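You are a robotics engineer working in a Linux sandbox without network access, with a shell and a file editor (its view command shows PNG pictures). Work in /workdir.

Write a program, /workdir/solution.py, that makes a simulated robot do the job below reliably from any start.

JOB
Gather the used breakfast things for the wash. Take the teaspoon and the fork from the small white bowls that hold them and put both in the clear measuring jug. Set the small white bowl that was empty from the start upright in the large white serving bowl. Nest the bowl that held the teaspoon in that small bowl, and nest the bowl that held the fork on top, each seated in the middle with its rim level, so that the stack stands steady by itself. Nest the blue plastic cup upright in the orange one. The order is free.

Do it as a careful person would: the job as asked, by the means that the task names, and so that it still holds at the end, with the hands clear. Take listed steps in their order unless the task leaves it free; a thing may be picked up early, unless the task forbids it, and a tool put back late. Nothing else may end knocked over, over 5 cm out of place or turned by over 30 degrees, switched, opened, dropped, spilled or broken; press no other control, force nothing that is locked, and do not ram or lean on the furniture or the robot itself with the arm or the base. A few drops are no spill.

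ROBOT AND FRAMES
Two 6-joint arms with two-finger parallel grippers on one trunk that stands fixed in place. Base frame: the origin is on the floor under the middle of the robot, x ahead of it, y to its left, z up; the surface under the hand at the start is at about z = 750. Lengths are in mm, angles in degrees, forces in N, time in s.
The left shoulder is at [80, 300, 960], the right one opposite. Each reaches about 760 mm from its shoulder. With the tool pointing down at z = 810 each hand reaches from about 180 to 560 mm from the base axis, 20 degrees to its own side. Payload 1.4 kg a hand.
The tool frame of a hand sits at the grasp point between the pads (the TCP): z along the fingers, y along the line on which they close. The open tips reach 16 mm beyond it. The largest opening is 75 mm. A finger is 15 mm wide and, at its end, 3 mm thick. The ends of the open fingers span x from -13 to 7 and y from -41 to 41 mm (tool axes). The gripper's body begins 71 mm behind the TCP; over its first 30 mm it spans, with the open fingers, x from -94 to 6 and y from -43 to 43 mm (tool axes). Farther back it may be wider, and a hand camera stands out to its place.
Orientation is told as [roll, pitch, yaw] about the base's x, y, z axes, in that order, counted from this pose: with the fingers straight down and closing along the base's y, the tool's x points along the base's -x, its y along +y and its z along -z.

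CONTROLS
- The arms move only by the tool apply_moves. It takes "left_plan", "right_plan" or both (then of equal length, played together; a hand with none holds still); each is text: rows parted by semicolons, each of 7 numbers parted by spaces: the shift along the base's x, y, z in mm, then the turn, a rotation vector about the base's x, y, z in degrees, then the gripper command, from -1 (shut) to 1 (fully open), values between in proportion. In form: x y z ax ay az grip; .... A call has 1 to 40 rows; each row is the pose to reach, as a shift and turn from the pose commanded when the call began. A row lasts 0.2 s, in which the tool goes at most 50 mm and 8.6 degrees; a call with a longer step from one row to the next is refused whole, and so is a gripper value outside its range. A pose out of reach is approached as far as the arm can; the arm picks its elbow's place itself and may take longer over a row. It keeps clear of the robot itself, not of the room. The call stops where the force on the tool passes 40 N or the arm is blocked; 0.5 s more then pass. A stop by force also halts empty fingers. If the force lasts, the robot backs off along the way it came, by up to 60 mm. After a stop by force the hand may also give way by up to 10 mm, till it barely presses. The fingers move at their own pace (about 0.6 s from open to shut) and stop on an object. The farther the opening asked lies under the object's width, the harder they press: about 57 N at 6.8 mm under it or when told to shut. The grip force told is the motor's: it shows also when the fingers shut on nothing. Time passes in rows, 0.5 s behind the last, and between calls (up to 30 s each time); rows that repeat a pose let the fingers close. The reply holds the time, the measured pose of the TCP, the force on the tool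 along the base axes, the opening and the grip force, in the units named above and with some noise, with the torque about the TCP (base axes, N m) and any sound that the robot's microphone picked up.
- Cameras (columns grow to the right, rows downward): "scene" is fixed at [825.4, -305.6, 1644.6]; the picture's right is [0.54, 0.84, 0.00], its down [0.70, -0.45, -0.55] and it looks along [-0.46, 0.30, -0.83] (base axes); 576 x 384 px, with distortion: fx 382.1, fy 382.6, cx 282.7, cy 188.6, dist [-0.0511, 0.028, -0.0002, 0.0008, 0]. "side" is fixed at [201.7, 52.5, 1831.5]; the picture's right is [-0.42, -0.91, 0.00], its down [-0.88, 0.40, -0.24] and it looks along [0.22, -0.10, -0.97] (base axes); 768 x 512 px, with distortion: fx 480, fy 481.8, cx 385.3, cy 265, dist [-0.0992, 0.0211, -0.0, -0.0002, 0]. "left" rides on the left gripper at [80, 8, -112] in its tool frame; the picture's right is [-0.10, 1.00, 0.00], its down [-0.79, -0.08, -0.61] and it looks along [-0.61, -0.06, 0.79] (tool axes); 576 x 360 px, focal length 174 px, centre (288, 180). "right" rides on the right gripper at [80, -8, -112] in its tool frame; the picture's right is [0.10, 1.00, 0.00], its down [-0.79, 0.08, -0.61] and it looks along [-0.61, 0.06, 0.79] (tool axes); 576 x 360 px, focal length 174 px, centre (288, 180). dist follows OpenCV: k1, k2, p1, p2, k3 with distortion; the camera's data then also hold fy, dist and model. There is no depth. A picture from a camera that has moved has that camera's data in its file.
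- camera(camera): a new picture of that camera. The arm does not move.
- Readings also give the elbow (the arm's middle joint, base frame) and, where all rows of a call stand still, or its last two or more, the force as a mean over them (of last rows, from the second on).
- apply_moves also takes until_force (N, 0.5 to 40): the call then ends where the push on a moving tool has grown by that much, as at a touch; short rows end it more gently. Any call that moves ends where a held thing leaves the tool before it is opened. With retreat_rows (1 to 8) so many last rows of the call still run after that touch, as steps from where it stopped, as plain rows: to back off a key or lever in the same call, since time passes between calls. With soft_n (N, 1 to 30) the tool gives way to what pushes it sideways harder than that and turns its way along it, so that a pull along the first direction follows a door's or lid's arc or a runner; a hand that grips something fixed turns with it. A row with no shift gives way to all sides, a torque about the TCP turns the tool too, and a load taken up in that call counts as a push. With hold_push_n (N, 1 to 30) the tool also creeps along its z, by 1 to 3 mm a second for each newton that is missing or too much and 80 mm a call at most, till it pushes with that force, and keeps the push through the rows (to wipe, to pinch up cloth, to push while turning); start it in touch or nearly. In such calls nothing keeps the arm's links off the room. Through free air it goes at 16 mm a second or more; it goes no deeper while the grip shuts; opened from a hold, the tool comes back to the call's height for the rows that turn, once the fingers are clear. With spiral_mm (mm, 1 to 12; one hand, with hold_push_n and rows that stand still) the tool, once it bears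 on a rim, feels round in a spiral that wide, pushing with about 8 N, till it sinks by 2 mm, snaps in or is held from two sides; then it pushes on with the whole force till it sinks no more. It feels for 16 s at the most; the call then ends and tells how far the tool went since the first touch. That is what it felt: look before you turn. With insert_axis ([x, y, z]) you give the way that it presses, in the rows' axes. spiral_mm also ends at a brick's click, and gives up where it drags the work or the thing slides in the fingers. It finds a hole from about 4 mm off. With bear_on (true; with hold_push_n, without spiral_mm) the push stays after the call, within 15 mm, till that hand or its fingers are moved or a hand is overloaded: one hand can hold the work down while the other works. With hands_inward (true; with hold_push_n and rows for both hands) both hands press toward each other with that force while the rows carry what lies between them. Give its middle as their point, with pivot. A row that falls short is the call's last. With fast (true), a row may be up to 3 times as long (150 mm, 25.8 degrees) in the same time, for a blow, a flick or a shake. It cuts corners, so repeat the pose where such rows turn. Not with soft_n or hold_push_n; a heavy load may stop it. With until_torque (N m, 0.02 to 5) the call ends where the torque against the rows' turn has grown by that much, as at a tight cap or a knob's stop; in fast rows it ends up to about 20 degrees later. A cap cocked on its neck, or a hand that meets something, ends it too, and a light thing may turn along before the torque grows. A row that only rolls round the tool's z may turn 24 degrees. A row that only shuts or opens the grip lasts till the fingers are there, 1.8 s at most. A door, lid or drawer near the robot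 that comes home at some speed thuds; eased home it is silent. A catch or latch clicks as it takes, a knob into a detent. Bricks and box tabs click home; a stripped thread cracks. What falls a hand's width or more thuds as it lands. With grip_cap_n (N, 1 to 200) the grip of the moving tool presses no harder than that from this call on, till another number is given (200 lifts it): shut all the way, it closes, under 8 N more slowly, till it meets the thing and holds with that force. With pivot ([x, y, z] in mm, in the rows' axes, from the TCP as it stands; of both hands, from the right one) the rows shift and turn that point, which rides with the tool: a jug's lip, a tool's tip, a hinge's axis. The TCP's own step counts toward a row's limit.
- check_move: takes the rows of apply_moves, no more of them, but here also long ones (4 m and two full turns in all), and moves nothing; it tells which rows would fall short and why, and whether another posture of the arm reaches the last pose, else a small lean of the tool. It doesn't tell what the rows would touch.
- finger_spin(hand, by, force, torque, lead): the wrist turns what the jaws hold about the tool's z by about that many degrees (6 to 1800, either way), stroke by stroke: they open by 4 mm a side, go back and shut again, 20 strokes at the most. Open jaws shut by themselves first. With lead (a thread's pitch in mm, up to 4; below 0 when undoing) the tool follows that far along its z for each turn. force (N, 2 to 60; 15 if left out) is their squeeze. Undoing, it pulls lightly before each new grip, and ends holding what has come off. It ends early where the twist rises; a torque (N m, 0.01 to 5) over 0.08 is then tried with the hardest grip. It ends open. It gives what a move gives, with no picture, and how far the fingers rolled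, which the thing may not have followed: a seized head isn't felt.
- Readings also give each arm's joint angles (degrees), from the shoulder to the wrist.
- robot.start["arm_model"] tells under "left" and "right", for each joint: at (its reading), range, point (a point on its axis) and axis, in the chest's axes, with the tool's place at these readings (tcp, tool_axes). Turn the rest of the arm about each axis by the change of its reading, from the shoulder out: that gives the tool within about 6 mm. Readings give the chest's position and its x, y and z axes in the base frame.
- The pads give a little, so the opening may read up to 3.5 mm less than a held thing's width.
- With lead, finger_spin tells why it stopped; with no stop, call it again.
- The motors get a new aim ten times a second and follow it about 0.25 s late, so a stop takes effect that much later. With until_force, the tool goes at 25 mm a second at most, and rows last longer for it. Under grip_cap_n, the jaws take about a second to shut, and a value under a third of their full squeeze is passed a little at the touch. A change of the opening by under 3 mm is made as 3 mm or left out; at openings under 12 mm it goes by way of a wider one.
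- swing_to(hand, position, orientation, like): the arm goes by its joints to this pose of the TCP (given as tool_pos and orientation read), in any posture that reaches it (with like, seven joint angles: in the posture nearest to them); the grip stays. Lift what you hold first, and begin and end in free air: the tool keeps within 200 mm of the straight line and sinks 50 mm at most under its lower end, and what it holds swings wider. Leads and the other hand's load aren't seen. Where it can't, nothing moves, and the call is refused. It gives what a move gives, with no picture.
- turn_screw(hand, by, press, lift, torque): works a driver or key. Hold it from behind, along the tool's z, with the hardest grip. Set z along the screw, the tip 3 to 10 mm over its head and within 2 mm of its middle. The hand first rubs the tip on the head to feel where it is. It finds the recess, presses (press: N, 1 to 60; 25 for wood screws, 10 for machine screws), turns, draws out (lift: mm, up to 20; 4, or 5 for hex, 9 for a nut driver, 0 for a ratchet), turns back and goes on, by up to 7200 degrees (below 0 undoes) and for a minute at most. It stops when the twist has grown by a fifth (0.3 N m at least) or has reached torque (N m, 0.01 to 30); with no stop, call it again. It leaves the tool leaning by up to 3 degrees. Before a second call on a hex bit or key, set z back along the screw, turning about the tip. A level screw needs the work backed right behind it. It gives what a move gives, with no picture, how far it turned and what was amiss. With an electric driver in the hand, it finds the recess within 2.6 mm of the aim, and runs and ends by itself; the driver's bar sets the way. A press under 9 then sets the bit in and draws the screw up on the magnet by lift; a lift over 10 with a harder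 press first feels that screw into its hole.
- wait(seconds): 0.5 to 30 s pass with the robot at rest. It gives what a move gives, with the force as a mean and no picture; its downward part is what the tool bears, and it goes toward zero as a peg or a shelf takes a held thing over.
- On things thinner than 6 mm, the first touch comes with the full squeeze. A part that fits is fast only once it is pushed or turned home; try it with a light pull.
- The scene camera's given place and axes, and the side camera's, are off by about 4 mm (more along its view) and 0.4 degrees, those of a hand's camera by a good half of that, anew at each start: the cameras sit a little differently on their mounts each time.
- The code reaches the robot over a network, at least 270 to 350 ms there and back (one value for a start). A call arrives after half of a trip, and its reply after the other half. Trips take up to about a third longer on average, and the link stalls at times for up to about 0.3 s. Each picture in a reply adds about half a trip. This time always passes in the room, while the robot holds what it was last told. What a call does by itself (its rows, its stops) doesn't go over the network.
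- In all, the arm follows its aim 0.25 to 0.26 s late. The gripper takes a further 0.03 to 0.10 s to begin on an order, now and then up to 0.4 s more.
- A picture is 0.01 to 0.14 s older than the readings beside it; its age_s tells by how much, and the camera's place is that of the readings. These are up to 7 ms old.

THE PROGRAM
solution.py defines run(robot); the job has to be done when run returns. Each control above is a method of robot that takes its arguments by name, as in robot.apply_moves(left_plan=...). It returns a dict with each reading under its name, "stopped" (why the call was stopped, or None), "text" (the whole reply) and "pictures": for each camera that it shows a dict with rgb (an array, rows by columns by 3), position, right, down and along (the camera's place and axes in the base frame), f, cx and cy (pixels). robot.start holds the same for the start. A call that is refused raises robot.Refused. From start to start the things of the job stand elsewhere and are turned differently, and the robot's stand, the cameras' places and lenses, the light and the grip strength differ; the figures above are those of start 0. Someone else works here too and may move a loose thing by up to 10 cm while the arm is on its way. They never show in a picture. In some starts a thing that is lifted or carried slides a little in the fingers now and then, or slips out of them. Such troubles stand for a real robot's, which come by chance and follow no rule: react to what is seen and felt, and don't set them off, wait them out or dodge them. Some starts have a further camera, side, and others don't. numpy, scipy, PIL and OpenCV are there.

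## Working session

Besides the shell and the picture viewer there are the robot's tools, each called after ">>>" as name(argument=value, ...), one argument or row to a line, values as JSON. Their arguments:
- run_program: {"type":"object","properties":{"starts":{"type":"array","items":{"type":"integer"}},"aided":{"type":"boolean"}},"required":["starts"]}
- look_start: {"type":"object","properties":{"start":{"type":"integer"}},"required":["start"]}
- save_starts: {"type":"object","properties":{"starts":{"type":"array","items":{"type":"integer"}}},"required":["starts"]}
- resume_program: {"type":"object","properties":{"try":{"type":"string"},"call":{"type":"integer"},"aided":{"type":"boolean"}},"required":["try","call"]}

Start 0 reads:
time: 0.0
left_tool_pos: [397.7, 303.2, 885.6]
left_orientation: [0.4, -0.1, 0.0]
left_ft_force: [-0.3, 0.5, 0.3]
left_torque: [-0.03, 0.01, -0.01]
left_opening: 74.9
left_grasp_force: 0.0
left_joint angles: [-0.3, 26.7, 0.0, 93.1, 60.0, 90.4, -0.3]
left_elbow: [199.0, 301.0, 1196.0]
right_tool_pos: [394.3, -300.9, 884.7]
right_orientation: [-0.4, 0.7, 0.3]
right_ft_force: [-0.2, -0.5, 0.1]
right_torque: [-0.01, 0.02, -0.01]
right_opening: 74.9
right_grasp_force: 0.0
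right_joint angles: [0.1, 26.8, 0.0, 93.4, 60.5, 90.4, -0.2]
right_elbow: [199.2, -300.2, 1195.8]
chest position: [-0.0, 0.1, 960.2]
chest axes: [[1.0, 0.0, 0.0], [0.0, 1.0, 0.0], [0.0, 0.0, 1.0]]
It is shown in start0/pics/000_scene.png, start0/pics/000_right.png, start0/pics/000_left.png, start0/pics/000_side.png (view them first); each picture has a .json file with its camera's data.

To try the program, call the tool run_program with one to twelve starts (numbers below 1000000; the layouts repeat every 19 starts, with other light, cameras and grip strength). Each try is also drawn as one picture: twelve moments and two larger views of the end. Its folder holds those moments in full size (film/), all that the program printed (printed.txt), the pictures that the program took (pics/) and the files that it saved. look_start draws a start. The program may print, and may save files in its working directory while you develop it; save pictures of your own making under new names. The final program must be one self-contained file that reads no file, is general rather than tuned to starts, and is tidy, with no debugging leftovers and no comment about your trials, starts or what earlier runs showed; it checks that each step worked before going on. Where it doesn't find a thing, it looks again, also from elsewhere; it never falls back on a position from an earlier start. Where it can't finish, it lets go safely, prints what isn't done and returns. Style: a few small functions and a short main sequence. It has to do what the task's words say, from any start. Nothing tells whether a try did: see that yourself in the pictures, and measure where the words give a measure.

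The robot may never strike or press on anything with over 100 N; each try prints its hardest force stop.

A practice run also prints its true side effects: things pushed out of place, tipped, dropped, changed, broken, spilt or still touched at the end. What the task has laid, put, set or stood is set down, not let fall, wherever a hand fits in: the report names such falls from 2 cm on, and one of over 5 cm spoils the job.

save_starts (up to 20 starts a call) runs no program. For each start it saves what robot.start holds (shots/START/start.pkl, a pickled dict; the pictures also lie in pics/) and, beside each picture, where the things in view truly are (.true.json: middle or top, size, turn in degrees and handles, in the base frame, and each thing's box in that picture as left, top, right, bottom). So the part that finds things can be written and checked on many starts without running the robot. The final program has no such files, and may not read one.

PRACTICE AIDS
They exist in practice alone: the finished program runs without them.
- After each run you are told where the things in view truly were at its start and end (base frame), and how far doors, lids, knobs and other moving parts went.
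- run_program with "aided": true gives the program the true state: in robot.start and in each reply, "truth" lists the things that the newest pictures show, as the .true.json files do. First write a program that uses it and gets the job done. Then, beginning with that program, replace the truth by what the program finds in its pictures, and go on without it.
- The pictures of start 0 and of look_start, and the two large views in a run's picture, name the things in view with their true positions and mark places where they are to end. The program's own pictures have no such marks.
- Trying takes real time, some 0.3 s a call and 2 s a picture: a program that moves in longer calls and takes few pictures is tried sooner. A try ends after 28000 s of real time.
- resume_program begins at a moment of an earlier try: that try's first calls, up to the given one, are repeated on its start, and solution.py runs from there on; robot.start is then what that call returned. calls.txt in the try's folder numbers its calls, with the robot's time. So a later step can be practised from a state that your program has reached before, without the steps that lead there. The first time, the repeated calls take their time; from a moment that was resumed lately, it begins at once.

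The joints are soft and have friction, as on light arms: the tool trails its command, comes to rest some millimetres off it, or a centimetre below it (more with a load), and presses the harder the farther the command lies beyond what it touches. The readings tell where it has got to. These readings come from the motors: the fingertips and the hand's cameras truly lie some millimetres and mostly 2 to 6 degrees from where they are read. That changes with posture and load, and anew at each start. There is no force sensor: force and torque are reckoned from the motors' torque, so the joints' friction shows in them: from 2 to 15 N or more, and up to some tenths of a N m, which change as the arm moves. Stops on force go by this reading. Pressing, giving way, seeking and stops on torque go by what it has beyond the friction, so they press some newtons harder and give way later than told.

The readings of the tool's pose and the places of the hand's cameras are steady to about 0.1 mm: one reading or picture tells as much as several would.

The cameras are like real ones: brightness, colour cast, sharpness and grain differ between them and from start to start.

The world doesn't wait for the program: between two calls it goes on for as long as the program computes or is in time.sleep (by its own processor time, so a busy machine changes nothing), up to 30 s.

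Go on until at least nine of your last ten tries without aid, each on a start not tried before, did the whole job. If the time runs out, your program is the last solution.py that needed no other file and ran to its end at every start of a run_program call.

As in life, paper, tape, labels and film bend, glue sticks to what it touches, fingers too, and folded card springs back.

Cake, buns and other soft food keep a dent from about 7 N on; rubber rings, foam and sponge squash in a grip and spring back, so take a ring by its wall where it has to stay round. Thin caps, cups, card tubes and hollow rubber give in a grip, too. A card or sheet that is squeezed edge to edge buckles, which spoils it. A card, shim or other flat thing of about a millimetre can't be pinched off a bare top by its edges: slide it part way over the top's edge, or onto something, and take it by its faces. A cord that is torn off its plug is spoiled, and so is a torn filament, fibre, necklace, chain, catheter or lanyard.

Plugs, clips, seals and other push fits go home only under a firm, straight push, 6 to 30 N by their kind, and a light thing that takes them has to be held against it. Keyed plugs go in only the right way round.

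```bash
cd /workdir; ls -laR . | head -50; nproc; free -g; python3 -c "import cv2, numpy, scipy, PIL; print(cv2.__version__, numpy.__version__, scipy.__version__, PIL.__version__)"; python3 --version; pip list 2>/dev/null
```

```text
.:
total 16
drwxr-xr-x  4 agent agent 4096 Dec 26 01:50 .
drwxr-xr-x 22 root  root  4096 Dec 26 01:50 ..
drwxr-xr-x  2 agent agent 4096 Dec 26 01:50 pics
drwxr-xr-x  3 agent agent 4096 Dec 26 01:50 start0

./pics:
total 8
drwxr-xr-x 2 agent agent 4096 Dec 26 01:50 .
drwxr-xr-x 4 agent agent 4096 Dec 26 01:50 ..

./start0:
total 12
drwxr-xr-x 3 agent agent 4096 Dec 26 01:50 .
drwxr-xr-x 4 agent agent 4096 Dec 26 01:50 ..
drwxr-xr-x 2 agent agent 4096 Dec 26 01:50 pics

./start0/pics:
total 1720
drwxr-xr-x 2 agent agent   4096 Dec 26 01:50 .
drwxr-xr-x 3 agent agent   4096 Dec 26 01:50 ..
-rw-r--r-- 1 agent agent    195 Jan  1  1970 000_left.json
-rw-r--r-- 1 agent agent 323290 Jan  1  1970 000_left.png
-rw-r--r-- 1 agent agent    196 Jan  1  1970 000_right.json
-rw-r--r-- 1 agent agent 373956 Jan  1  1970 000_right.png
-rw-r--r-- 1 agent agent    274 Jan  1  1970 000_scene.json
-rw-r--r-- 1 agent agent 345854 Jan  1  1970 000_scene.png
-rw-r--r-- 1 agent agent    273 Jan  1  1970 000_side.json
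-rw-r--r-- 1 agent agent 687956 Jan  1  1970 000_side.png
2
               total        used        free      shared  buff/cache   available
Mem:               3           0           3           0           0           3
Swap:              0           0           0
4.12.0 2.3.5 1.16.1 12.3.0
Python 3.13.15
```

View /workdir/start0/pics/000_scene.png

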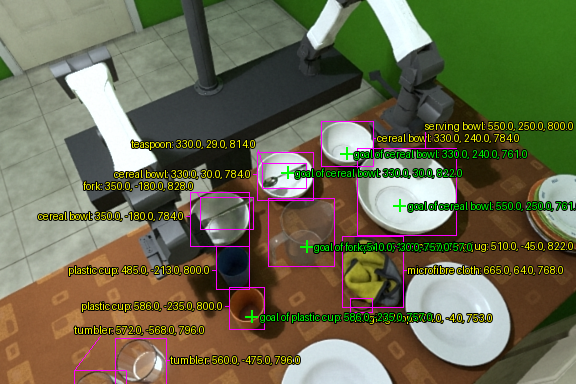

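View /workdir/start0/pics/000_side.png

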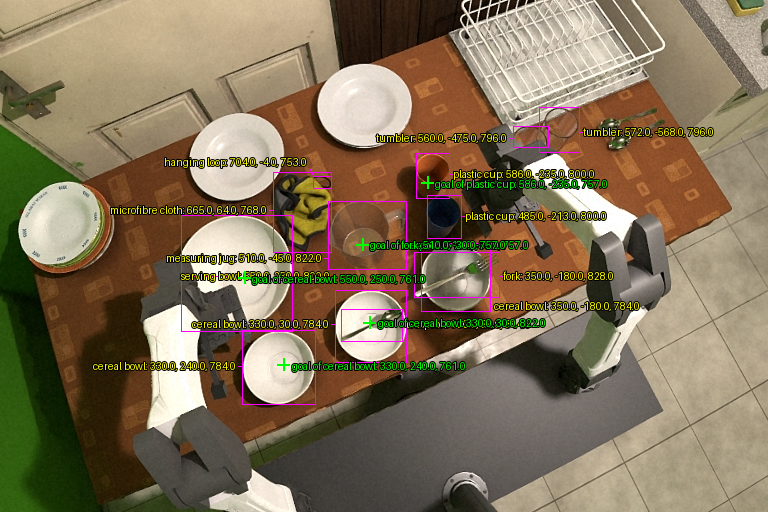

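View /workdir/start0/pics/000_left.png

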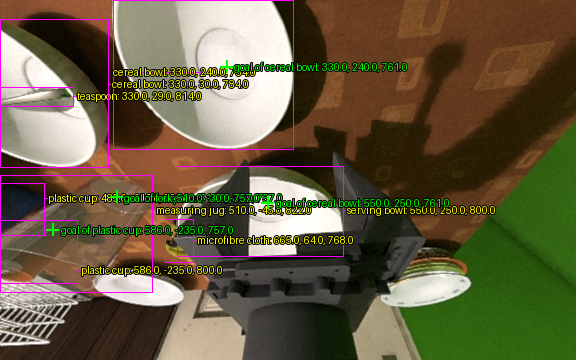

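View /workdir/start0/pics/000_right.png

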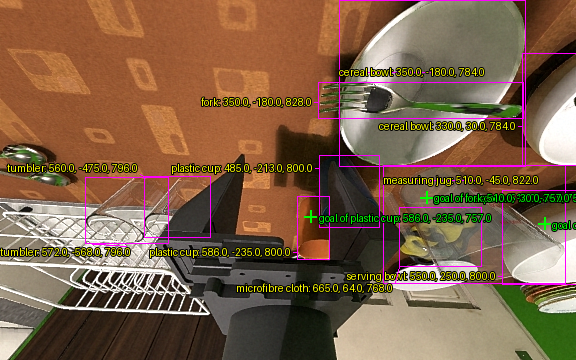

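>>> save_starts(
  starts=[0,1,2,3,4,5,6,7,8,9,10,11,12,13,14,15,16,17,18],
)

```text
shots/0: start.pkl, pics/000_scene.true.json, pics/000_right.true.json, pics/000_left.true.json, pics/000_side.true.json
shots/1: start.pkl, pics/000_scene.true.json, pics/000_right.true.json, pics/000_left.true.json, pics/000_side.true.json
shots/2: start.pkl, pics/000_scene.true.json, pics/000_right.true.json, pics/000_left.true.json, pics/000_side.true.json
shots/3: start.pkl, pics/000_scene.true.json, pics/000_right.true.json, pics/000_left.true.json, pics/000_side.true.json
shots/4: start.pkl, pics/000_scene.true.json, pics/000_right.true.json, pics/000_left.true.json, pics/000_side.true.json
shots/5: start.pkl, pics/000_scene.true.json, pics/000_right.true.json, pics/000_left.true.json, pics/000_side.true.json
shots/6: start.pkl, pics/000_scene.true.json, pics/000_right.true.json, pics/000_left.true.json, pics/000_side.true.json
shots/7: start.pkl, pics/000_scene.true.json, pics/000_right.true.json, pics/000_left.true.json, pics/000_side.true.json
shots/8: start.pkl, pics/000_scene.true.json, pics/000_right.true.json, pics/000_left.true.json, pics/000_side.true.json
shots/9: start.pkl, pics/000_scene.true.json, pics/000_right.true.json, pics/000_left.true.json, pics/000_side.true.json
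shots/10: start.pkl, pics/000_scene.true.json, pics/000_right.true.json, pics/000_left.true.json, pics/000_side.true.json
shots/11: start.pkl, pics/000_scene.true.json, pics/000_right.true.json, pics/000_left.true.json, pics/000_side.true.json
shots/12: start.pkl, pics/000_scene.true.json, pics/000_right.true.json, pics/000_left.true.json, pics/000_side.true.json
shots/13: start.pkl, pics/000_scene.true.json, pics/000_right.true.json, pics/000_left.true.json, pics/000_side.true.json
shots/14: start.pkl, pics/000_scene.true.json, pics/000_right.true.json, pics/000_left.true.json, pics/000_side.true.json
shots/15: start.pkl, pics/000_scene.true.json, pics/000_right.true.json, pics/000_left.true.json, pics/000_side.true.json
shots/16: start.pkl, pics/000_scene.true.json, pics/000_right.true.json, pics/000_left.true.json, pics/000_side.true.json
shots/17: start.pkl, pics/000_scene.true.json, pics/000_right.true.json, pics/000_left.true.json, pics/000_side.true.json
shots/18: start.pkl, pics/000_scene.true.json, pics/000_right.true.json, pics/000_left.true.json, pics/000_side.true.json
```

```bash
cd /workdir; cat start0/pics/*.json; ls -R shots | head -40
```

```text
{"position": [317.3, 309.9, 997.5], "right": [0.0983, 0.9952, 0.0072], "down": [0.7848, -0.0821, 0.6142], "along": [0.6118, -0.0547, -0.789], "f": 173.8, "cx": 288.0, "cy": 180.0, "age_s": 0.032}{"position": [315.2, -308.3, 998.3], "right": [-0.1023, 0.9948, -0.0064], "down": [0.7927, 0.0854, 0.6037], "along": [0.601, 0.0566, -0.7972], "f": 173.8, "cx": 288.0, "cy": 180.0, "age_s": 0.017}{"position": [825.4, -305.6, 1644.6], "right": [0.5436, 0.8394, 0.0], "down": [0.6989, -0.4526, -0.5538], "along": [-0.4649, 0.3011, -0.8326], "f": 382.1, "cx": 282.7, "cy": 188.6, "fy": 382.6, "dist": [-0.0511, 0.028, -0.0002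, 0.0008, 0], "model": "radial", "age_s": 0.083}{"position": [201.7, 52.5, 1831.5], "right": [-0.4158, -0.9095, 0.0], "down": [-0.8828, 0.4036, -0.2402], "along": [0.2185, -0.0999, -0.9707], "f": 480.0, "cx": 385.3, "cy": 265.0, "fy": 481.8, "dist": [-0.0992, 0.0211, -0.0, -0.0002, 0], "model": "radial", "age_s": 0.047}shots:
0
1
10
11
12
13
14
15
16
17
18
2
3
4
5
6
7
8
9

shots/0:
pics
start.pkl

shots/0/pics:
000_left.json
000_left.png
000_left.true.json
000_right.json
000_right.png
000_right.true.json
000_scene.json
000_scene.png
000_scene.true.json
000_side.json
000_side.png
000_side.true.json

shots/1:
```

```bash
cd /workdir; cat shots/0/pics/000_scene.true.json; echo; python3 -c "
import pickle
d=pickle.load(open('shots/0/start.pkl','rb'))
for k,v in d.items():
    if k=='pictures':
        for c,p in v.items(): print(c,{a:(b.shape if a=='rgb' else b) for a,b in p.items()})
    else: print(k,repr(v))
"
```

```text
{"time_s": 0.0, "things": [{"name": "teaspoon", "centre": [330.0, 29.0, 814.0], "size": [140.0, 29.0, 14.0], "yaw": -90.0, "tilt": 0, "foot_top_z": [807.0, 822.0], "handles": [[330.0, 48.0, 814.0]], "box": [262, 163, 306, 188]}, {"name": "measuring jug", "centre": [510.0, -45.0, 822.0], "size": [173.0, 120.0, 145.0], "yaw": -90.0, "tilt": 0, "foot_top_z": [750.0, 895.0], "handles": [[510.0, -125.0, 830.0]], "box": [268, 198, 334, 266]}, {"name": "fork", "centre": [350.0, -180.0, 828.0], "size": [195.0, 25.0, 22.0], "yaw": -90.0, "tilt": 1, "foot_top_z": [815.0, 840.0], "handles": [[350.0, -152.0, 824.0]], "box": [200, 197, 253, 229]}, {"name": "cereal bowl", "centre": [330.0, 240.0, 784.0], "size": [150.0, 148.0, 68.0], "yaw": -90.0, "tilt": 0, "foot_top_z": [750.0, 818.0], "box": [321, 121, 373, 166]}, {"name": "serving bowl", "centre": [550.0, 250.0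, 800.0], "size": [250.0, 246.0, 100.0], "yaw": -90.0, "tilt": 0, "foot_top_z": [750.0, 850.0], "box": [357, 148, 456, 235]}, {"name": "cereal bowl", "centre": [330.0, 30.0, 784.0], "size": [150.0, 148.0, 68.0], "yaw": -90.0, "tilt": 0, "foot_top_z": [750.0, 818.0], "box": [257, 152, 313, 200]}, {"name": "cereal bowl", "top": [330.0, 240.0, 758.0], "size": [54.0, 54.0], "yaw": -90.0}, {"name": "cereal bowl", "centre": [350.0, -180.0, 784.0], "size": [150.0, 148.0, 68.0], "yaw": -90.0, "tilt": 0, "foot_top_z": [750.0, 818.0], "box": [190, 192, 249, 246]}, {"name": "bowl", "top": [330.0, 30.0, 758.0], "size": [54.0, 54.0], "yaw": -90.0}, {"name": "plastic cup", "centre": [485.0, -213.0, 800.0], "size": [74.0, 72.0, 100.0], "yaw": -89.0, "tilt": 0, "foot_top_z": [750.0, 850.0], "box": [216, 246, 249, 289]}, {"name": "plastic beaker", "top": [586.0, -235.0, 754.0], "size": [39.0, 39.0], "yaw": 167.0}, {"name": "plastic cup", "centre": [586.0, -235.0, 800.0], "size": [74.0, 72.0, 100.0], "yaw": 167.0, "tilt": 0, "foot_top_z": [750.0, 850.0], "box": [229, 287, 264, 329]}, {"name": "tumbler", "centre": [560.0, -475.0, 796.0], "size": [80.0, 78.0, 92.0], "yaw": -90.0, "tilt": 0, "foot_top_z": [750.0, 842.0], "box": [115, 338, 166, 384]}, {"name": "tumbler", "centre": [572.0, -568.0, 796.0], "size": [80.0, 78.0, 92.0], "yaw": -90.0, "tilt": 0, "foot_top_z": [750.0, 842.0], "box": [74, 370, 126, 387]}, {"name": "microfibre cloth", "centre": [665.0, 64.0, 768.0], "corners": [[749.0, 71.0, 758.0], [590.0, 123.0, 768.0], [556.0, 96.0, 755.0], [656.0, -7.0, 777.0]], "top_z": 800.0, "own_corners": [[556.0, 96.0, 755.0], [665.0, 60.0, 753.0], [713.0, 23.0, 753.0], [667.0, 60.0, 791.0]], "lies_open": 0.31, "box": [342, 236, 403, 307]}, {"name": "hanging loop", "centre": [704.0, -4.0, 753.0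], "corners": [[722.0, 10.0, 754.0], [719.0, 17.0, 756.0], [684.0, -14.0, 752.0], [699.0, -22.0, 752.0]], "top_z": 756.0, "box": [350, 298, 372, 312]}]}
stopped None
text 'time: 0.0\nleft_tool_pos: [397.7, 303.2, 885.6]\nleft_orientation: [0.4, -0.1, 0.0]\nleft_ft_force: [-0.3, 0.5, 0.3]\nleft_torque: [-0.03, 0.01, -0.01]\nleft_opening: 74.9\nleft_grasp_force: 0.0\nleft_joint angles: [-0.3, 26.7, 0.0, 93.1, 60.0, 90.4, -0.3]\nleft_elbow: [199.0, 301.0, 1196.0]\nright_tool_pos: [394.3, -300.9, 884.7]\nright_orientation: [-0.4, 0.7, 0.3]\nright_ft_force: [-0.2, -0.5, 0.1]\nright_torque: [-0.01, 0.02, -0.01]\nright_opening: 74.9\nright_grasp_force: 0.0\nright_joint angles: [0.1, 26.8, 0.0, 93.4, 60.5, 90.4, -0.2]\nright_elbow: [199.2, -300.2, 1195.8]\nchest position: [-0.0, 0.1, 960.2]\nchest axes: [[1.0, 0.0, 0.0], [0.0, 1.0, 0.0], [0.0, 0.0, 1.0]]'
time 0.0
left_tool_pos [397.7, 303.2, 885.6]
left_orientation [0.4, -0.1, 0.0]
left_ft_force [-0.3, 0.5, 0.3]
left_torque [-0.03, 0.01, -0.01]
left_opening 74.9
left_grasp_force 0.0
left_joint angles [-0.3, 26.7, 0.0, 93.1, 60.0, 90.4, -0.3]
left_elbow [199.0, 301.0, 1196.0]
right_tool_pos [394.3, -300.9, 884.7]
right_orientation [-0.4, 0.7, 0.3]
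right_ft_force [-0.2, -0.5, 0.1]
right_torque [-0.01, 0.02, -0.01]
right_opening 74.9
right_grasp_force 0.0
right_joint angles [0.1, 26.8, 0.0, 93.4, 60.5, 90.4, -0.2]
right_elbow [199.2, -300.2, 1195.8]
chest position [-0.0, 0.1, 960.2]
chest axes [[1.0, 0.0, 0.0], [0.0, 1.0, 0.0], [0.0, 0.0, 1.0]]
scene {'position': array([ 825.4, -305.6, 1644.6]), 'right': array([0.5436, 0.8394, 0.    ]), 'down': array([ 0.6989, -0.4526, -0.5538]), 'along': array([-0.4649,  0.3011, -0.8326]), 'f': 382.1, 'cx': 282.7, 'cy': 188.6, 'fy': 382.6, 'dist': array([-0.0511,  0.028 , -0.0002,  0.0008,  0.    ]), 'model': 'radial', 'age_s': 0.083, 'rgb': (384, 576, 3)}
right {'position': array([ 315.2, -308.3,  998.3]), 'right': array([-0.1023,  0.9948, -0.0064]), 'down': array([0.7927, 0.0854, 0.6037]), 'along': array([ 0.601 ,  0.0566, -0.7972]), 'f': 173.8, 'cx': 288.0, 'cy': 180.0, 'age_s': 0.017, 'rgb': (360, 576, 3)}
left {'position': array([317.3, 309.9, 997.5]), 'right': array([0.0983, 0.9952, 0.0072]), 'down': array([ 0.7848, -0.0821,  0.6142]), 'along': array([ 0.6118, -0.0547, -0.789 ]), 'f': 173.8, 'cx': 288.0, 'cy': 180.0, 'age_s': 0.032, 'rgb': (360, 576, 3)}
side {'position': array([ 201.7,   52.5, 1831.5]), 'right': array([-0.4158, -0.9095,  0.    ]), 'down': array([-0.8828,  0.4036, -0.2402]), 'along': array([ 0.2185, -0.0999, -0.9707]), 'f': 480.0, 'cx': 385.3, 'cy': 265.0, 'fy': 481.8, 'dist': array([-0.0992,  0.0211, -0.    , -0.0002,  0.    ]), 'model': 'radial', 'age_s': 0.047, 'rgb': (512, 768, 3)}
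arm_model {'left': {'at': [-0.26, 26.71, 0.0, 93.12, 60.05, 90.45, -0.28], 'range': [[-148.0, 173.0], [-88.0, 118.0], [0.0, 0.0], [2.0, 175.0], [-88.0, 88.0], [2.0, 178.0], [-118.0, 118.0]], 'point': [[60.0, 300.0, -40.9], [80.0, 300.1, 0.0], [80.0, 300.1, 0.0], [198.7, 300.6, 235.8], [441.0, 301.7, 166.0], [480.7, 301.9, 92.1], [441.3, 302.0, 56.7]], 'axis': [[0.0, 0.0, -1.0], [-0.0046, 1.0, 0.0], [0.0, 0.0, 0.0], [-0.0046, 1.0, 0.0], [-0.0046, 1.0, 0.0], [1.0, 0.0046, 0.0021], [-0.0021, -0.0078, 1.0]], 'slides': [False, False, False, False, False, False, False], 'tcp': [397.6, 303.1, -74.4], 'tool_axes': [[-1.0, 0.0003, -0.0021], [0.0003, 1.0, 0.0078], [0.0021, 0.0078, -1.0]]}, 'right': {'at': [0.09, 26.8, 0.0, 93.36, 60.49, 90.37, -0.23], 'range': [[-148.0, 173.0], [-88.0, 118.0], [0.0, 0.0], [2.0, 175.0], [-88.0, 88.0], [2.0, 178.0], [-118.0, 118.0]], 'point': [[60.0, -300.0, -40.9], [80.0, -299.9, 0.0], [80.0, -299.9, 0.0], [199.0, -299.8, 235.6], [441.0, -299.4, 164.4], [479.7, -299.4, 90.0], [439.8, -299.6, 55.1]], 'axis': [[0.0, 0.0, 1.0], [-0.0015, 1.0, 0.0], [0.0, 0.0, 0.0], [-0.0015, 1.0, 0.0], [-0.0015, 1.0, 0.0], [-0.9999, -0.0015, 0.0114], [-0.0114, -0.0065, -0.9999]], 'slides': [False, False, False, False, False, False, False], 'tcp': [394.3, -300.7, -75.4], 'tool_axes': [[-0.9999, -0.0056, 0.0114], [-0.0057, 1.0, -0.0064], [-0.0114, -0.0065, -0.9999]]}}
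```

```bash
cd /workdir; mkdir -p viz; python3 -c "
import pickle, numpy as np, cv2
for cam in ['scene','side']:
  ims=[]
  for s in range(19):
    d=pickle.load(open(f'shots/{s}/start.pkl','rb'))
    p=d['pictures'].get(cam)
    if p is None: print(s,'no',cam); continue
    print(s,cam,p['rgb'].shape,p['position'],p['along'],p['f'])
    im=cv2.resize(p['rgb'][:,:,::-1],(576,384)).copy()
    cv2.putText(im,str(s),(5,25),0,0.9,(0,0,255),2)
    ims.append(im)
  while len(ims)%9: ims.append(np.zeros_like(ims[0]))
  for k in range(len(ims)//9):
    g=np.vstack([np.hstack(ims[k*9+r*3:k*9+r*3+3]) for r in range(3)])
    cv2.imwrite(f'viz/all_{cam}_{k}.png',g)
"
```

```text
0 scene (384, 576, 3) [ 825.4 -305.6 1644.6] [-0.4649  0.3011 -0.8326] 382.1
1 scene (384, 576, 3) [1042.6  402.1 1611.7] [-0.5012 -0.455  -0.7361] 444.9
2 scene (384, 576, 3) [ 933.3 -275.2 1619.3] [-0.5239  0.2869 -0.802 ] 390.8
3 scene (384, 576, 3) [ 885.4 -365.1 1628.7] [-0.4595  0.3447 -0.8186] 372.6
4 scene (384, 576, 3) [ 850.8 -443.  1544.4] [-0.4596  0.4518 -0.7646] 390.7
5 scene (384, 576, 3) [1004.2 -320.5 1538.7] [-0.5525  0.3651 -0.7493] 383.1
6 scene (384, 576, 3) [ 925.8  402.8 1577. ] [-0.4589 -0.5412 -0.7046] 464.7
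7 scene (384, 576, 3) [ 846.  -431.8 1546.7] [-0.4496  0.4639 -0.7633] 393.7
8 scene (384, 576, 3) [ 863.5  528.2 1917.7] [-0.3544 -0.4982 -0.7913] 490.8
9 scene (384, 576, 3) [ 966.   976.2 1589. ] [-0.3738 -0.7487 -0.5474] 490.8
10 scene (384, 576, 3) [ 958.4 -593.6 1388.8] [-0.5461  0.5668 -0.6169] 400.3
11 scene (384, 576, 3) [1016.5   66.6 1664.7] [-0.5558 -0.1623 -0.8153] 407.2
12 scene (384, 576, 3) [ 866.1 -581.4 1522. ] [-0.3608  0.5658 -0.7414] 399.1
13 scene (384, 576, 3) [ 743.9  434.5 1629.1] [-0.3571 -0.5523 -0.7533] 463.6
14 scene (384, 576, 3) [ 923.6 -539.7 1493.6] [-0.4273  0.55   -0.7176] 398.3
15 scene (384, 576, 3) [ 788.  -405.4 1708.3] [-0.2893  0.3606 -0.8867] 364.4
16 scene (384, 576, 3) [ 882.3 -621.5 1475.2] [-0.3723  0.6245 -0.6866] 398.4
17 scene (384, 576, 3) [ 981.2  101.1 1685.6] [-0.5186 -0.1903 -0.8336] 401.5
18 scene (384, 576, 3) [1012.   270.6 1662.3] [-0.534  -0.2819 -0.7971] 404.8
0 side (512, 768, 3) [ 201.7   52.5 1831.5] [ 0.2185 -0.0999 -0.9707] 480.0
1 side (512, 768, 3) [ 434.2  -64.9 1880. ] [ 0.1046 -0.0361 -0.9939] 480.3
2 side (512, 768, 3) [ 289.3  -12.  2185.1] [ 0.0978 -0.0013 -0.9952] 642.1
3 side (512, 768, 3) [ 140.9   40.2 1809.7] [ 0.3455 -0.0607 -0.9364] 494.1
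4 side (512, 768, 3) [ 297.4  120.7 1813.6] [ 0.1227 -0.1966 -0.9728] 469.3
5 side (512, 768, 3) [ 256.5   62.3 1805.2] [ 0.271  -0.0662 -0.9603] 478.0
6 side (512, 768, 3) [ 203.8 -167.2 1866.6] [ 0.2265  0.0546 -0.9725] 567.6
7 side (512, 768, 3) [ 358.7 -117.7 1813.8] [ 0.085   0.0957 -0.9918] 518.9
8 side (512, 768, 3) [ 664.6  -29.5 1796.9] [-0.2815 -0.1357 -0.9499] 521.7
9 side (512, 768, 3) [ 486.7 -147.9 1820.3] [-0.035   0.1258 -0.9914] 515.2
10 side (512, 768, 3) [ 229.1  -37.6 2176.3] [ 0.1633  0.0048 -0.9866] 642.1
11 side (512, 768, 3) [ 409.1  233.5 2168.3] [ 0.0463 -0.237  -0.9704] 642.1
12 side (512, 768, 3) [ 261.5  192.3 1810.9] [ 0.2218 -0.3113 -0.9241] 458.1
13 side (512, 768, 3) [ 210.    94.7 1844.6] [ 0.1534 -0.2184 -0.9637] 539.4
14 side (512, 768, 3) [ 509.5  -97.1 1837. ] [-0.0746  0.0418 -0.9963] 407.0
15 side (512, 768, 3) [ 387.9   74.7 1878. ] [ 0.106  -0.0347 -0.9938] 531.1
16 side (512, 768, 3) [ 341.4 -302.7 1820.9] [ 0.1593  0.3041 -0.9392] 637.2
17 side (512, 768, 3) [ 388.4   13.  1851.3] [ 0.1169 -0.1382 -0.9835] 475.2
18 side (512, 768, 3) [  37.8   51.9 2139.4] [ 0.356  -0.0492 -0.9332] 642.1
```

View /workdir/viz/all_scene_0.png

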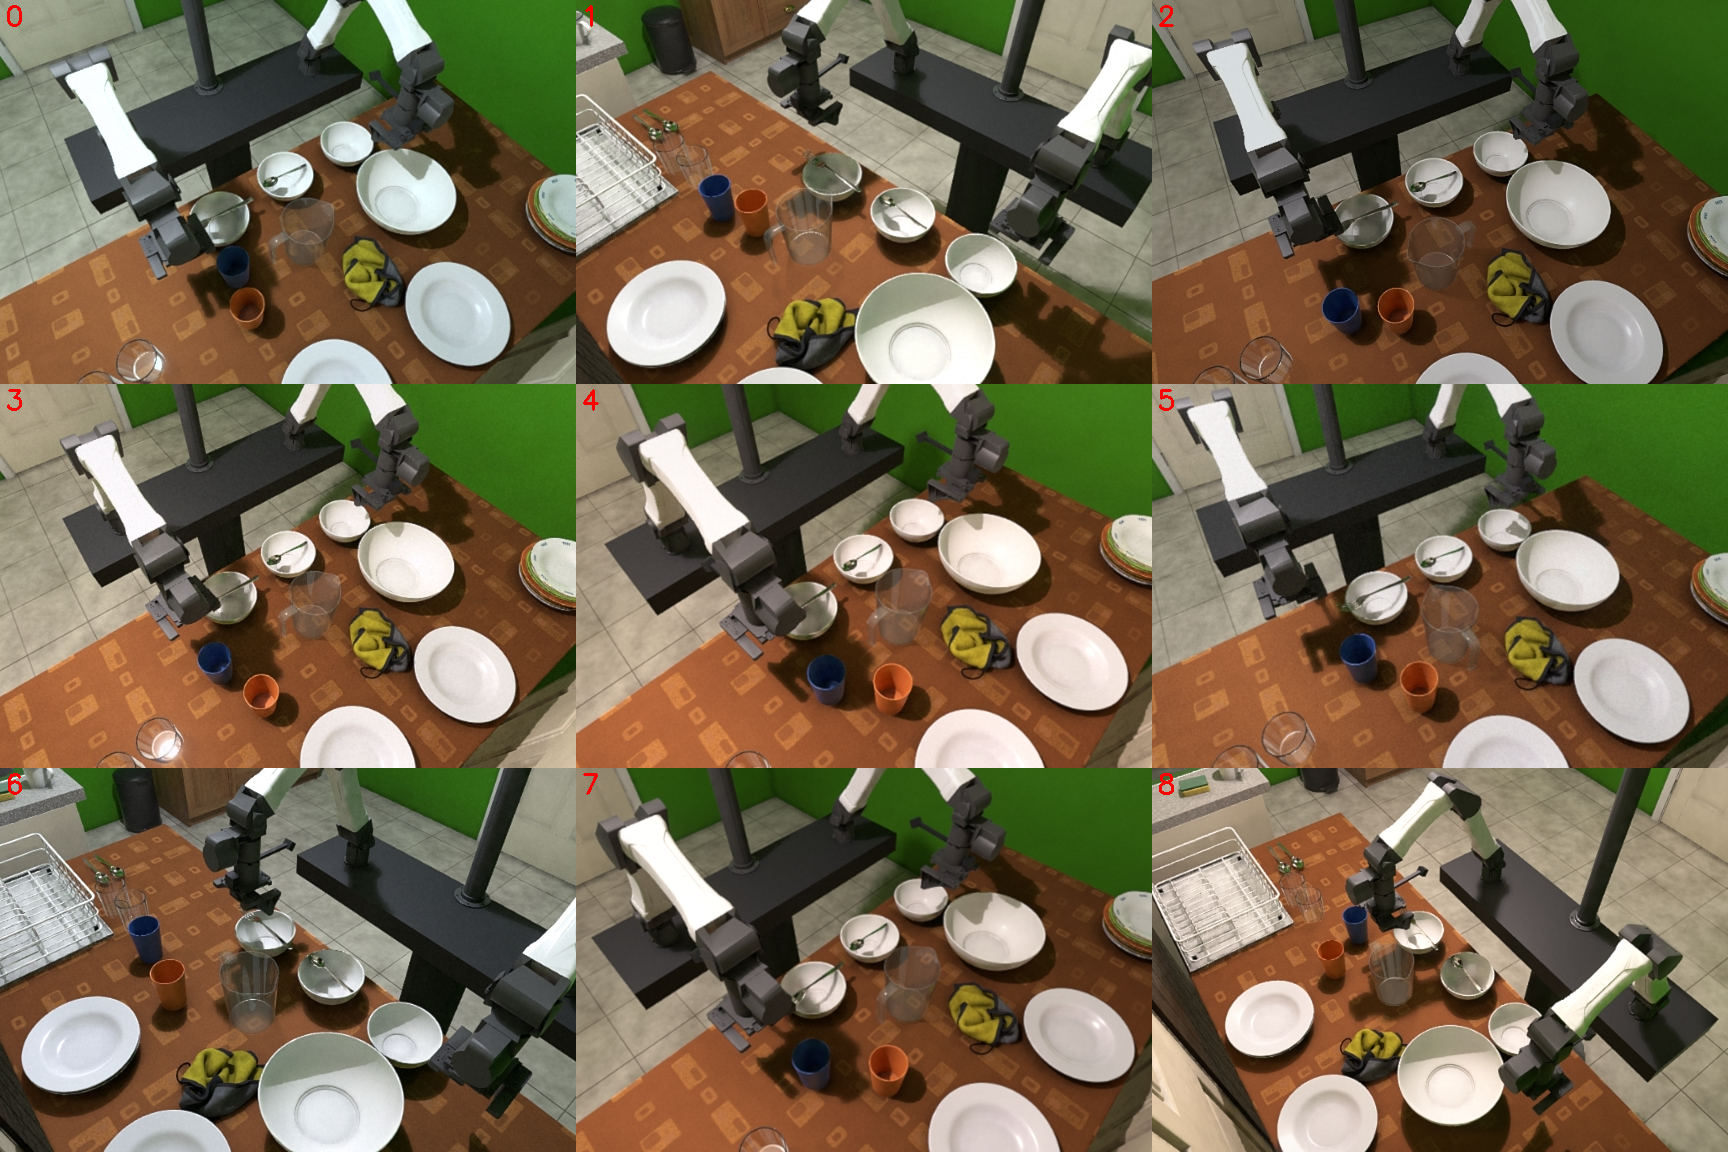

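View /workdir/viz/all_scene_1.png

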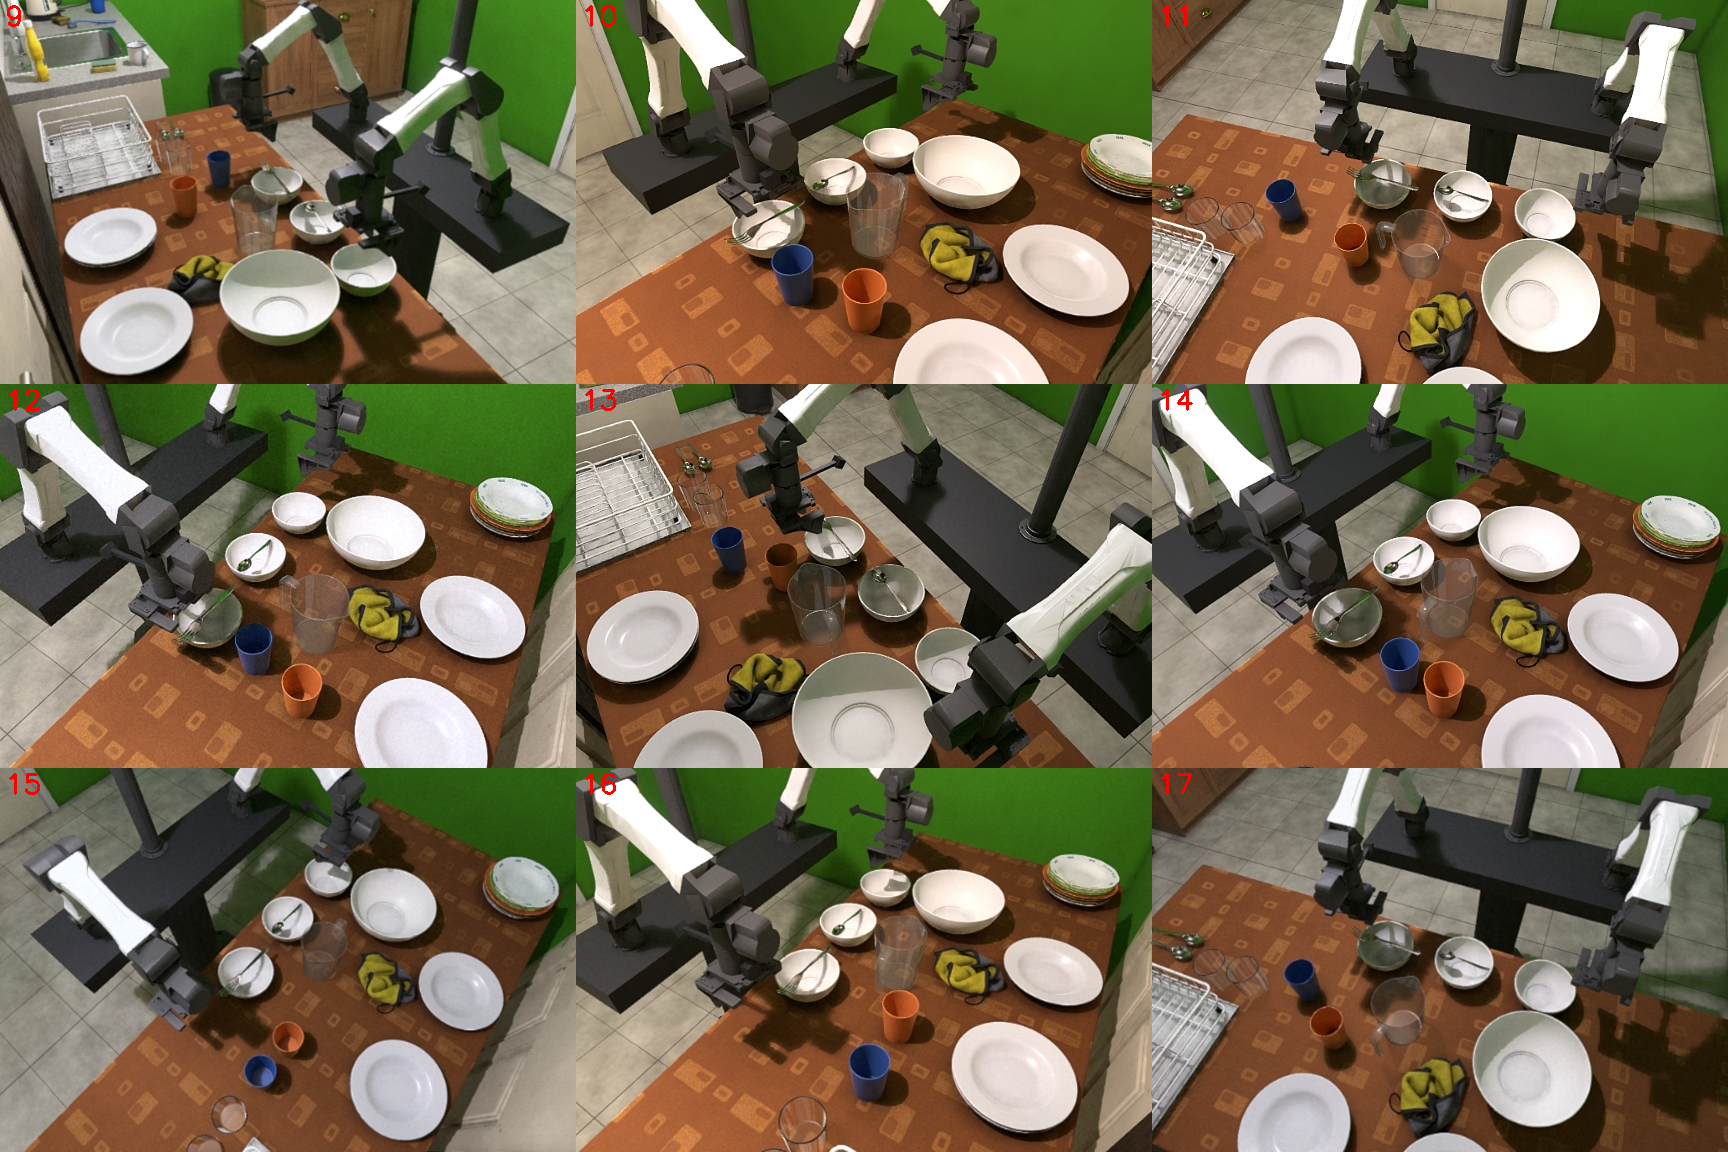

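View /workdir/viz/all_side_0.png

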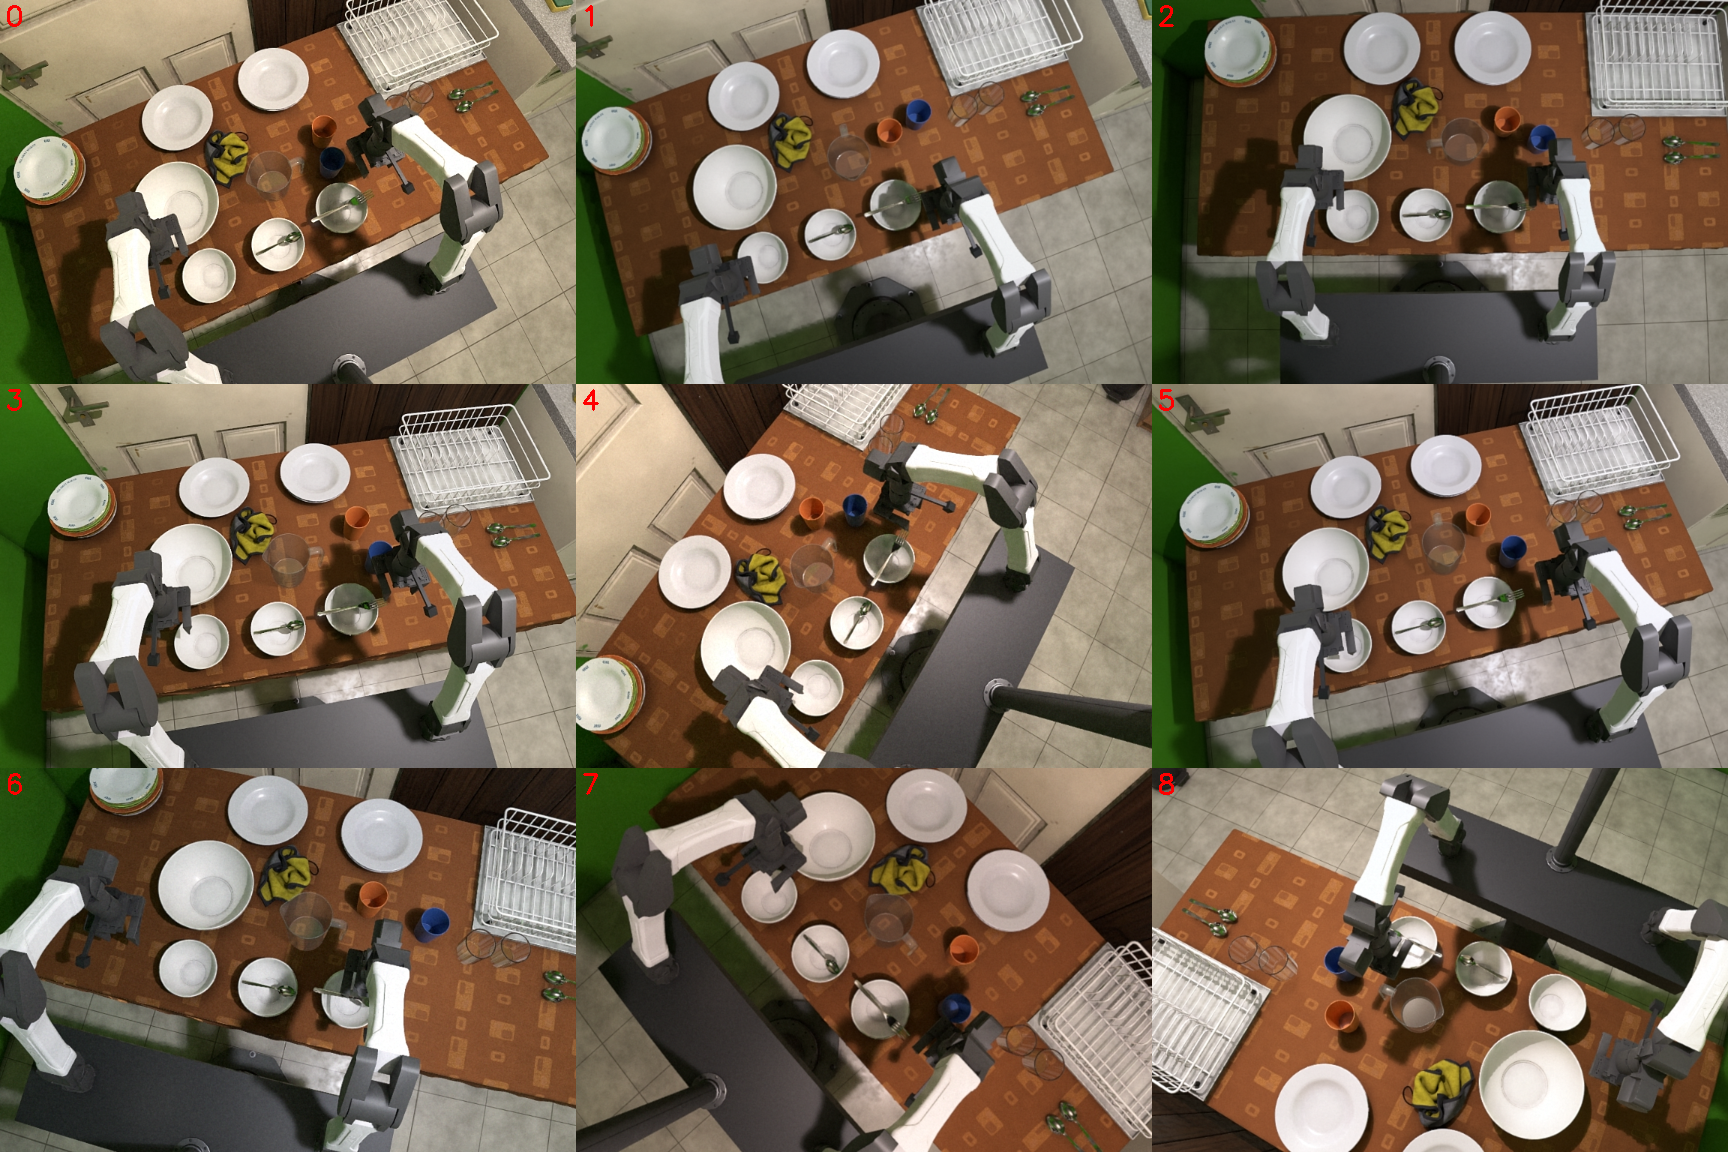

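```bash
cd /workdir; python3 -c "
import json,glob
for s in range(19):
    T={}
    for f in glob.glob(f'shots/{s}/pics/*.true.json'):
        for t in json.load(open(f))['things']:
            if 'centre' in t: T[(t['name'],tuple(t['centre']))]=t
    print('--',s)
    for k in sorted(T):
        t=T[k]
        if t['name'] in('hanging loop',): continue
        print('  ',t['name'],[int(x) for x in t['centre']],[int(x) for x in t.get('size',[])],t.get('yaw'),t.get('tilt') or '',t.get('foot_top_z') if t['name'] in ('fork','teaspoon') else '',t.get('handles',''))
" > truth_all.txt; head -75 truth_all.txt
```

```text
-- 0
   cereal bowl [330, 30, 784] [150, 148, 68] -90.0   
   cereal bowl [330, 240, 784] [150, 148, 68] -90.0   
   cereal bowl [350, -180, 784] [150, 148, 68] -90.0   
   fork [350, -180, 828] [195, 25, 22] -90.0 1 [815.0, 840.0] [[350.0, -152.0, 824.0]]
   measuring jug [510, -45, 822] [173, 120, 145] -90.0   [[510.0, -125.0, 830.0]]
   microfibre cloth [665, 64, 768] [] None   
   plastic cup [485, -213, 800] [74, 72, 100] -89.0   
   plastic cup [586, -235, 800] [74, 72, 100] 167.0   
   serving bowl [550, 250, 800] [250, 246, 100] -90.0   
   teaspoon [330, 29, 814] [140, 29, 14] -90.0  [807.0, 822.0] [[330.0, 48.0, 814.0]]
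   tumbler [560, -475, 796] [80, 78, 92] -90.0   
   tumbler [572, -568, 796] [80, 78, 92] -90.0   
-- 1
   cereal bowl [480, 30, 784] [150, 148, 68] -90.0   
   cereal bowl [480, 240, 784] [150, 148, 68] -90.0   
   cereal bowl [500, -180, 784] [150, 148, 68] -90.0   
   fork [500, -180, 828] [195, 25, 22] -90.0 1 [815.0, 840.0] [[500.0, -152.0, 824.0]]
   measuring jug [681, -96, 822] [173, 120, 145] -8.0   [[761.0, -106.0, 830.0]]
   plastic cup [709, -233, 800] [74, 72, 100] 94.0   
   plastic cup [737, -335, 800] [74, 72, 100] 75.0   
   serving bowl [700, 250, 800] [250, 246, 100] -90.0   
   teaspoon [480, 29, 814] [140, 29, 14] -90.0  [807.0, 822.0] [[480.0, 48.0, 814.0]]
   tumbler [710, -475, 796] [80, 78, 92] -90.0   
   tumbler [722, -568, 796] [80, 78, 92] -90.0   
-- 2
   cereal bowl [380, 30, 784] [150, 148, 68] -90.0   
   cereal bowl [380, 240, 784] [150, 148, 68] -90.0   
   cereal bowl [400, -180, 784] [150, 148, 68] -90.0   
   fork [400, -180, 828] [195, 25, 22] -90.0 1 [815.0, 840.0] [[400.0, -152.0, 824.0]]
   measuring jug [578, -59, 822] [173, 120, 145] 95.0   [[571.0, 21.0, 830.0]]
   microfibre cloth [715, 64, 768] [] None   
   plastic cup [591, -304, 800] [74, 72, 100] 90.0   
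   plastic cup [645, -205, 800] [74, 72, 100] -168.0   
   serving bowl [600, 250, 800] [250, 246, 100] -90.0   
   teaspoon [380, 29, 814] [140, 29, 14] -90.0  [807.0, 822.0] [[380.0, 48.0, 814.0]]
   tumbler [610, -475, 796] [80, 78, 92] -90.0   
   tumbler [622, -568, 796] [80, 78, 92] -90.0   
-- 3
   cereal bowl [380, 30, 784] [150, 148, 68] -90.0   
   cereal bowl [380, 240, 784] [150, 148, 68] -90.0   
   cereal bowl [400, -180, 784] [150, 148, 68] -90.0   
   fork [400, -180, 828] [195, 25, 22] -90.0 1 [815.0, 840.0] [[400.0, -152.0, 824.0]]
   measuring jug [560, -45, 822] [173, 120, 145] -90.0   [[560.0, -125.0, 830.0]]
   microfibre cloth [715, 64, 768] [] None   
   plastic cup [538, -295, 800] [74, 72, 100] 132.0   
   plastic cup [661, -255, 800] [74, 72, 100] 92.0   
   serving bowl [600, 250, 800] [250, 246, 100] -90.0   
   teaspoon [380, 29, 814] [140, 29, 14] -90.0  [807.0, 822.0] [[380.0, 48.0, 814.0]]
   tumbler [610, -475, 796] [80, 78, 92] -90.0   
   tumbler [622, -568, 796] [80, 78, 92] -90.0   
-- 4
   cereal bowl [380, 30, 784] [150, 148, 68] -90.0   
   cereal bowl [380, 240, 784] [150, 148, 68] -90.0   
   cereal bowl [400, -180, 784] [150, 148, 68] -90.0   
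   fork [400, -180, 828] [195, 25, 22] -90.0 1 [815.0, 840.0] [[400.0, -152.0, 824.0]]
   measuring jug [560, -45, 822] [173, 120, 145] -90.0   [[560.0, -125.0, 830.0]]
   microfibre cloth [715, 64, 768] [] None   
   plastic cup [567, -257, 800] [74, 72, 100] 34.0   
   plastic cup [670, -180, 800] [74, 72, 100] -90.0   
   serving bowl [600, 250, 800] [250, 246, 100] -90.0   
   teaspoon [380, 29, 814] [140, 29, 14] -90.0  [807.0, 822.0] [[380.0, 48.0, 814.0]]
   tumbler [610, -475, 796] [80, 78, 92] -90.0   
   tumbler [622, -568, 796] [80, 78, 92] -90.0   
-- 5
   cereal bowl [430, 80, 784] [150, 148, 68] -90.0   
   cereal bowl [430, 290, 784] [150, 148, 68] -90.0   
   cereal bowl [450, -130, 784] [150, 148, 68] -90.0   
   fork [450, -130, 828] [195, 25, 22] -90.0 1 [815.0, 840.0] [[450.0, -102.0, 824.0]]
   measuring jug [642, -40, 822] [173, 120, 145] -2.0   [[722.0, -43.0, 830.0]]
   microfibre cloth [765, 114, 768] [] None   
   plastic cup [581, -238, 800] [74, 72, 100] -179.0   
   plastic cup [706, -166, 800] [74, 72, 100] 70.0   
   serving bowl [650, 300, 800] [250, 246, 100] -90.0   
   teaspoon [430, 79, 814] [140, 29, 14] -90.0  [807.0, 822.0] [[430.0, 98.0, 814.0]]
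```

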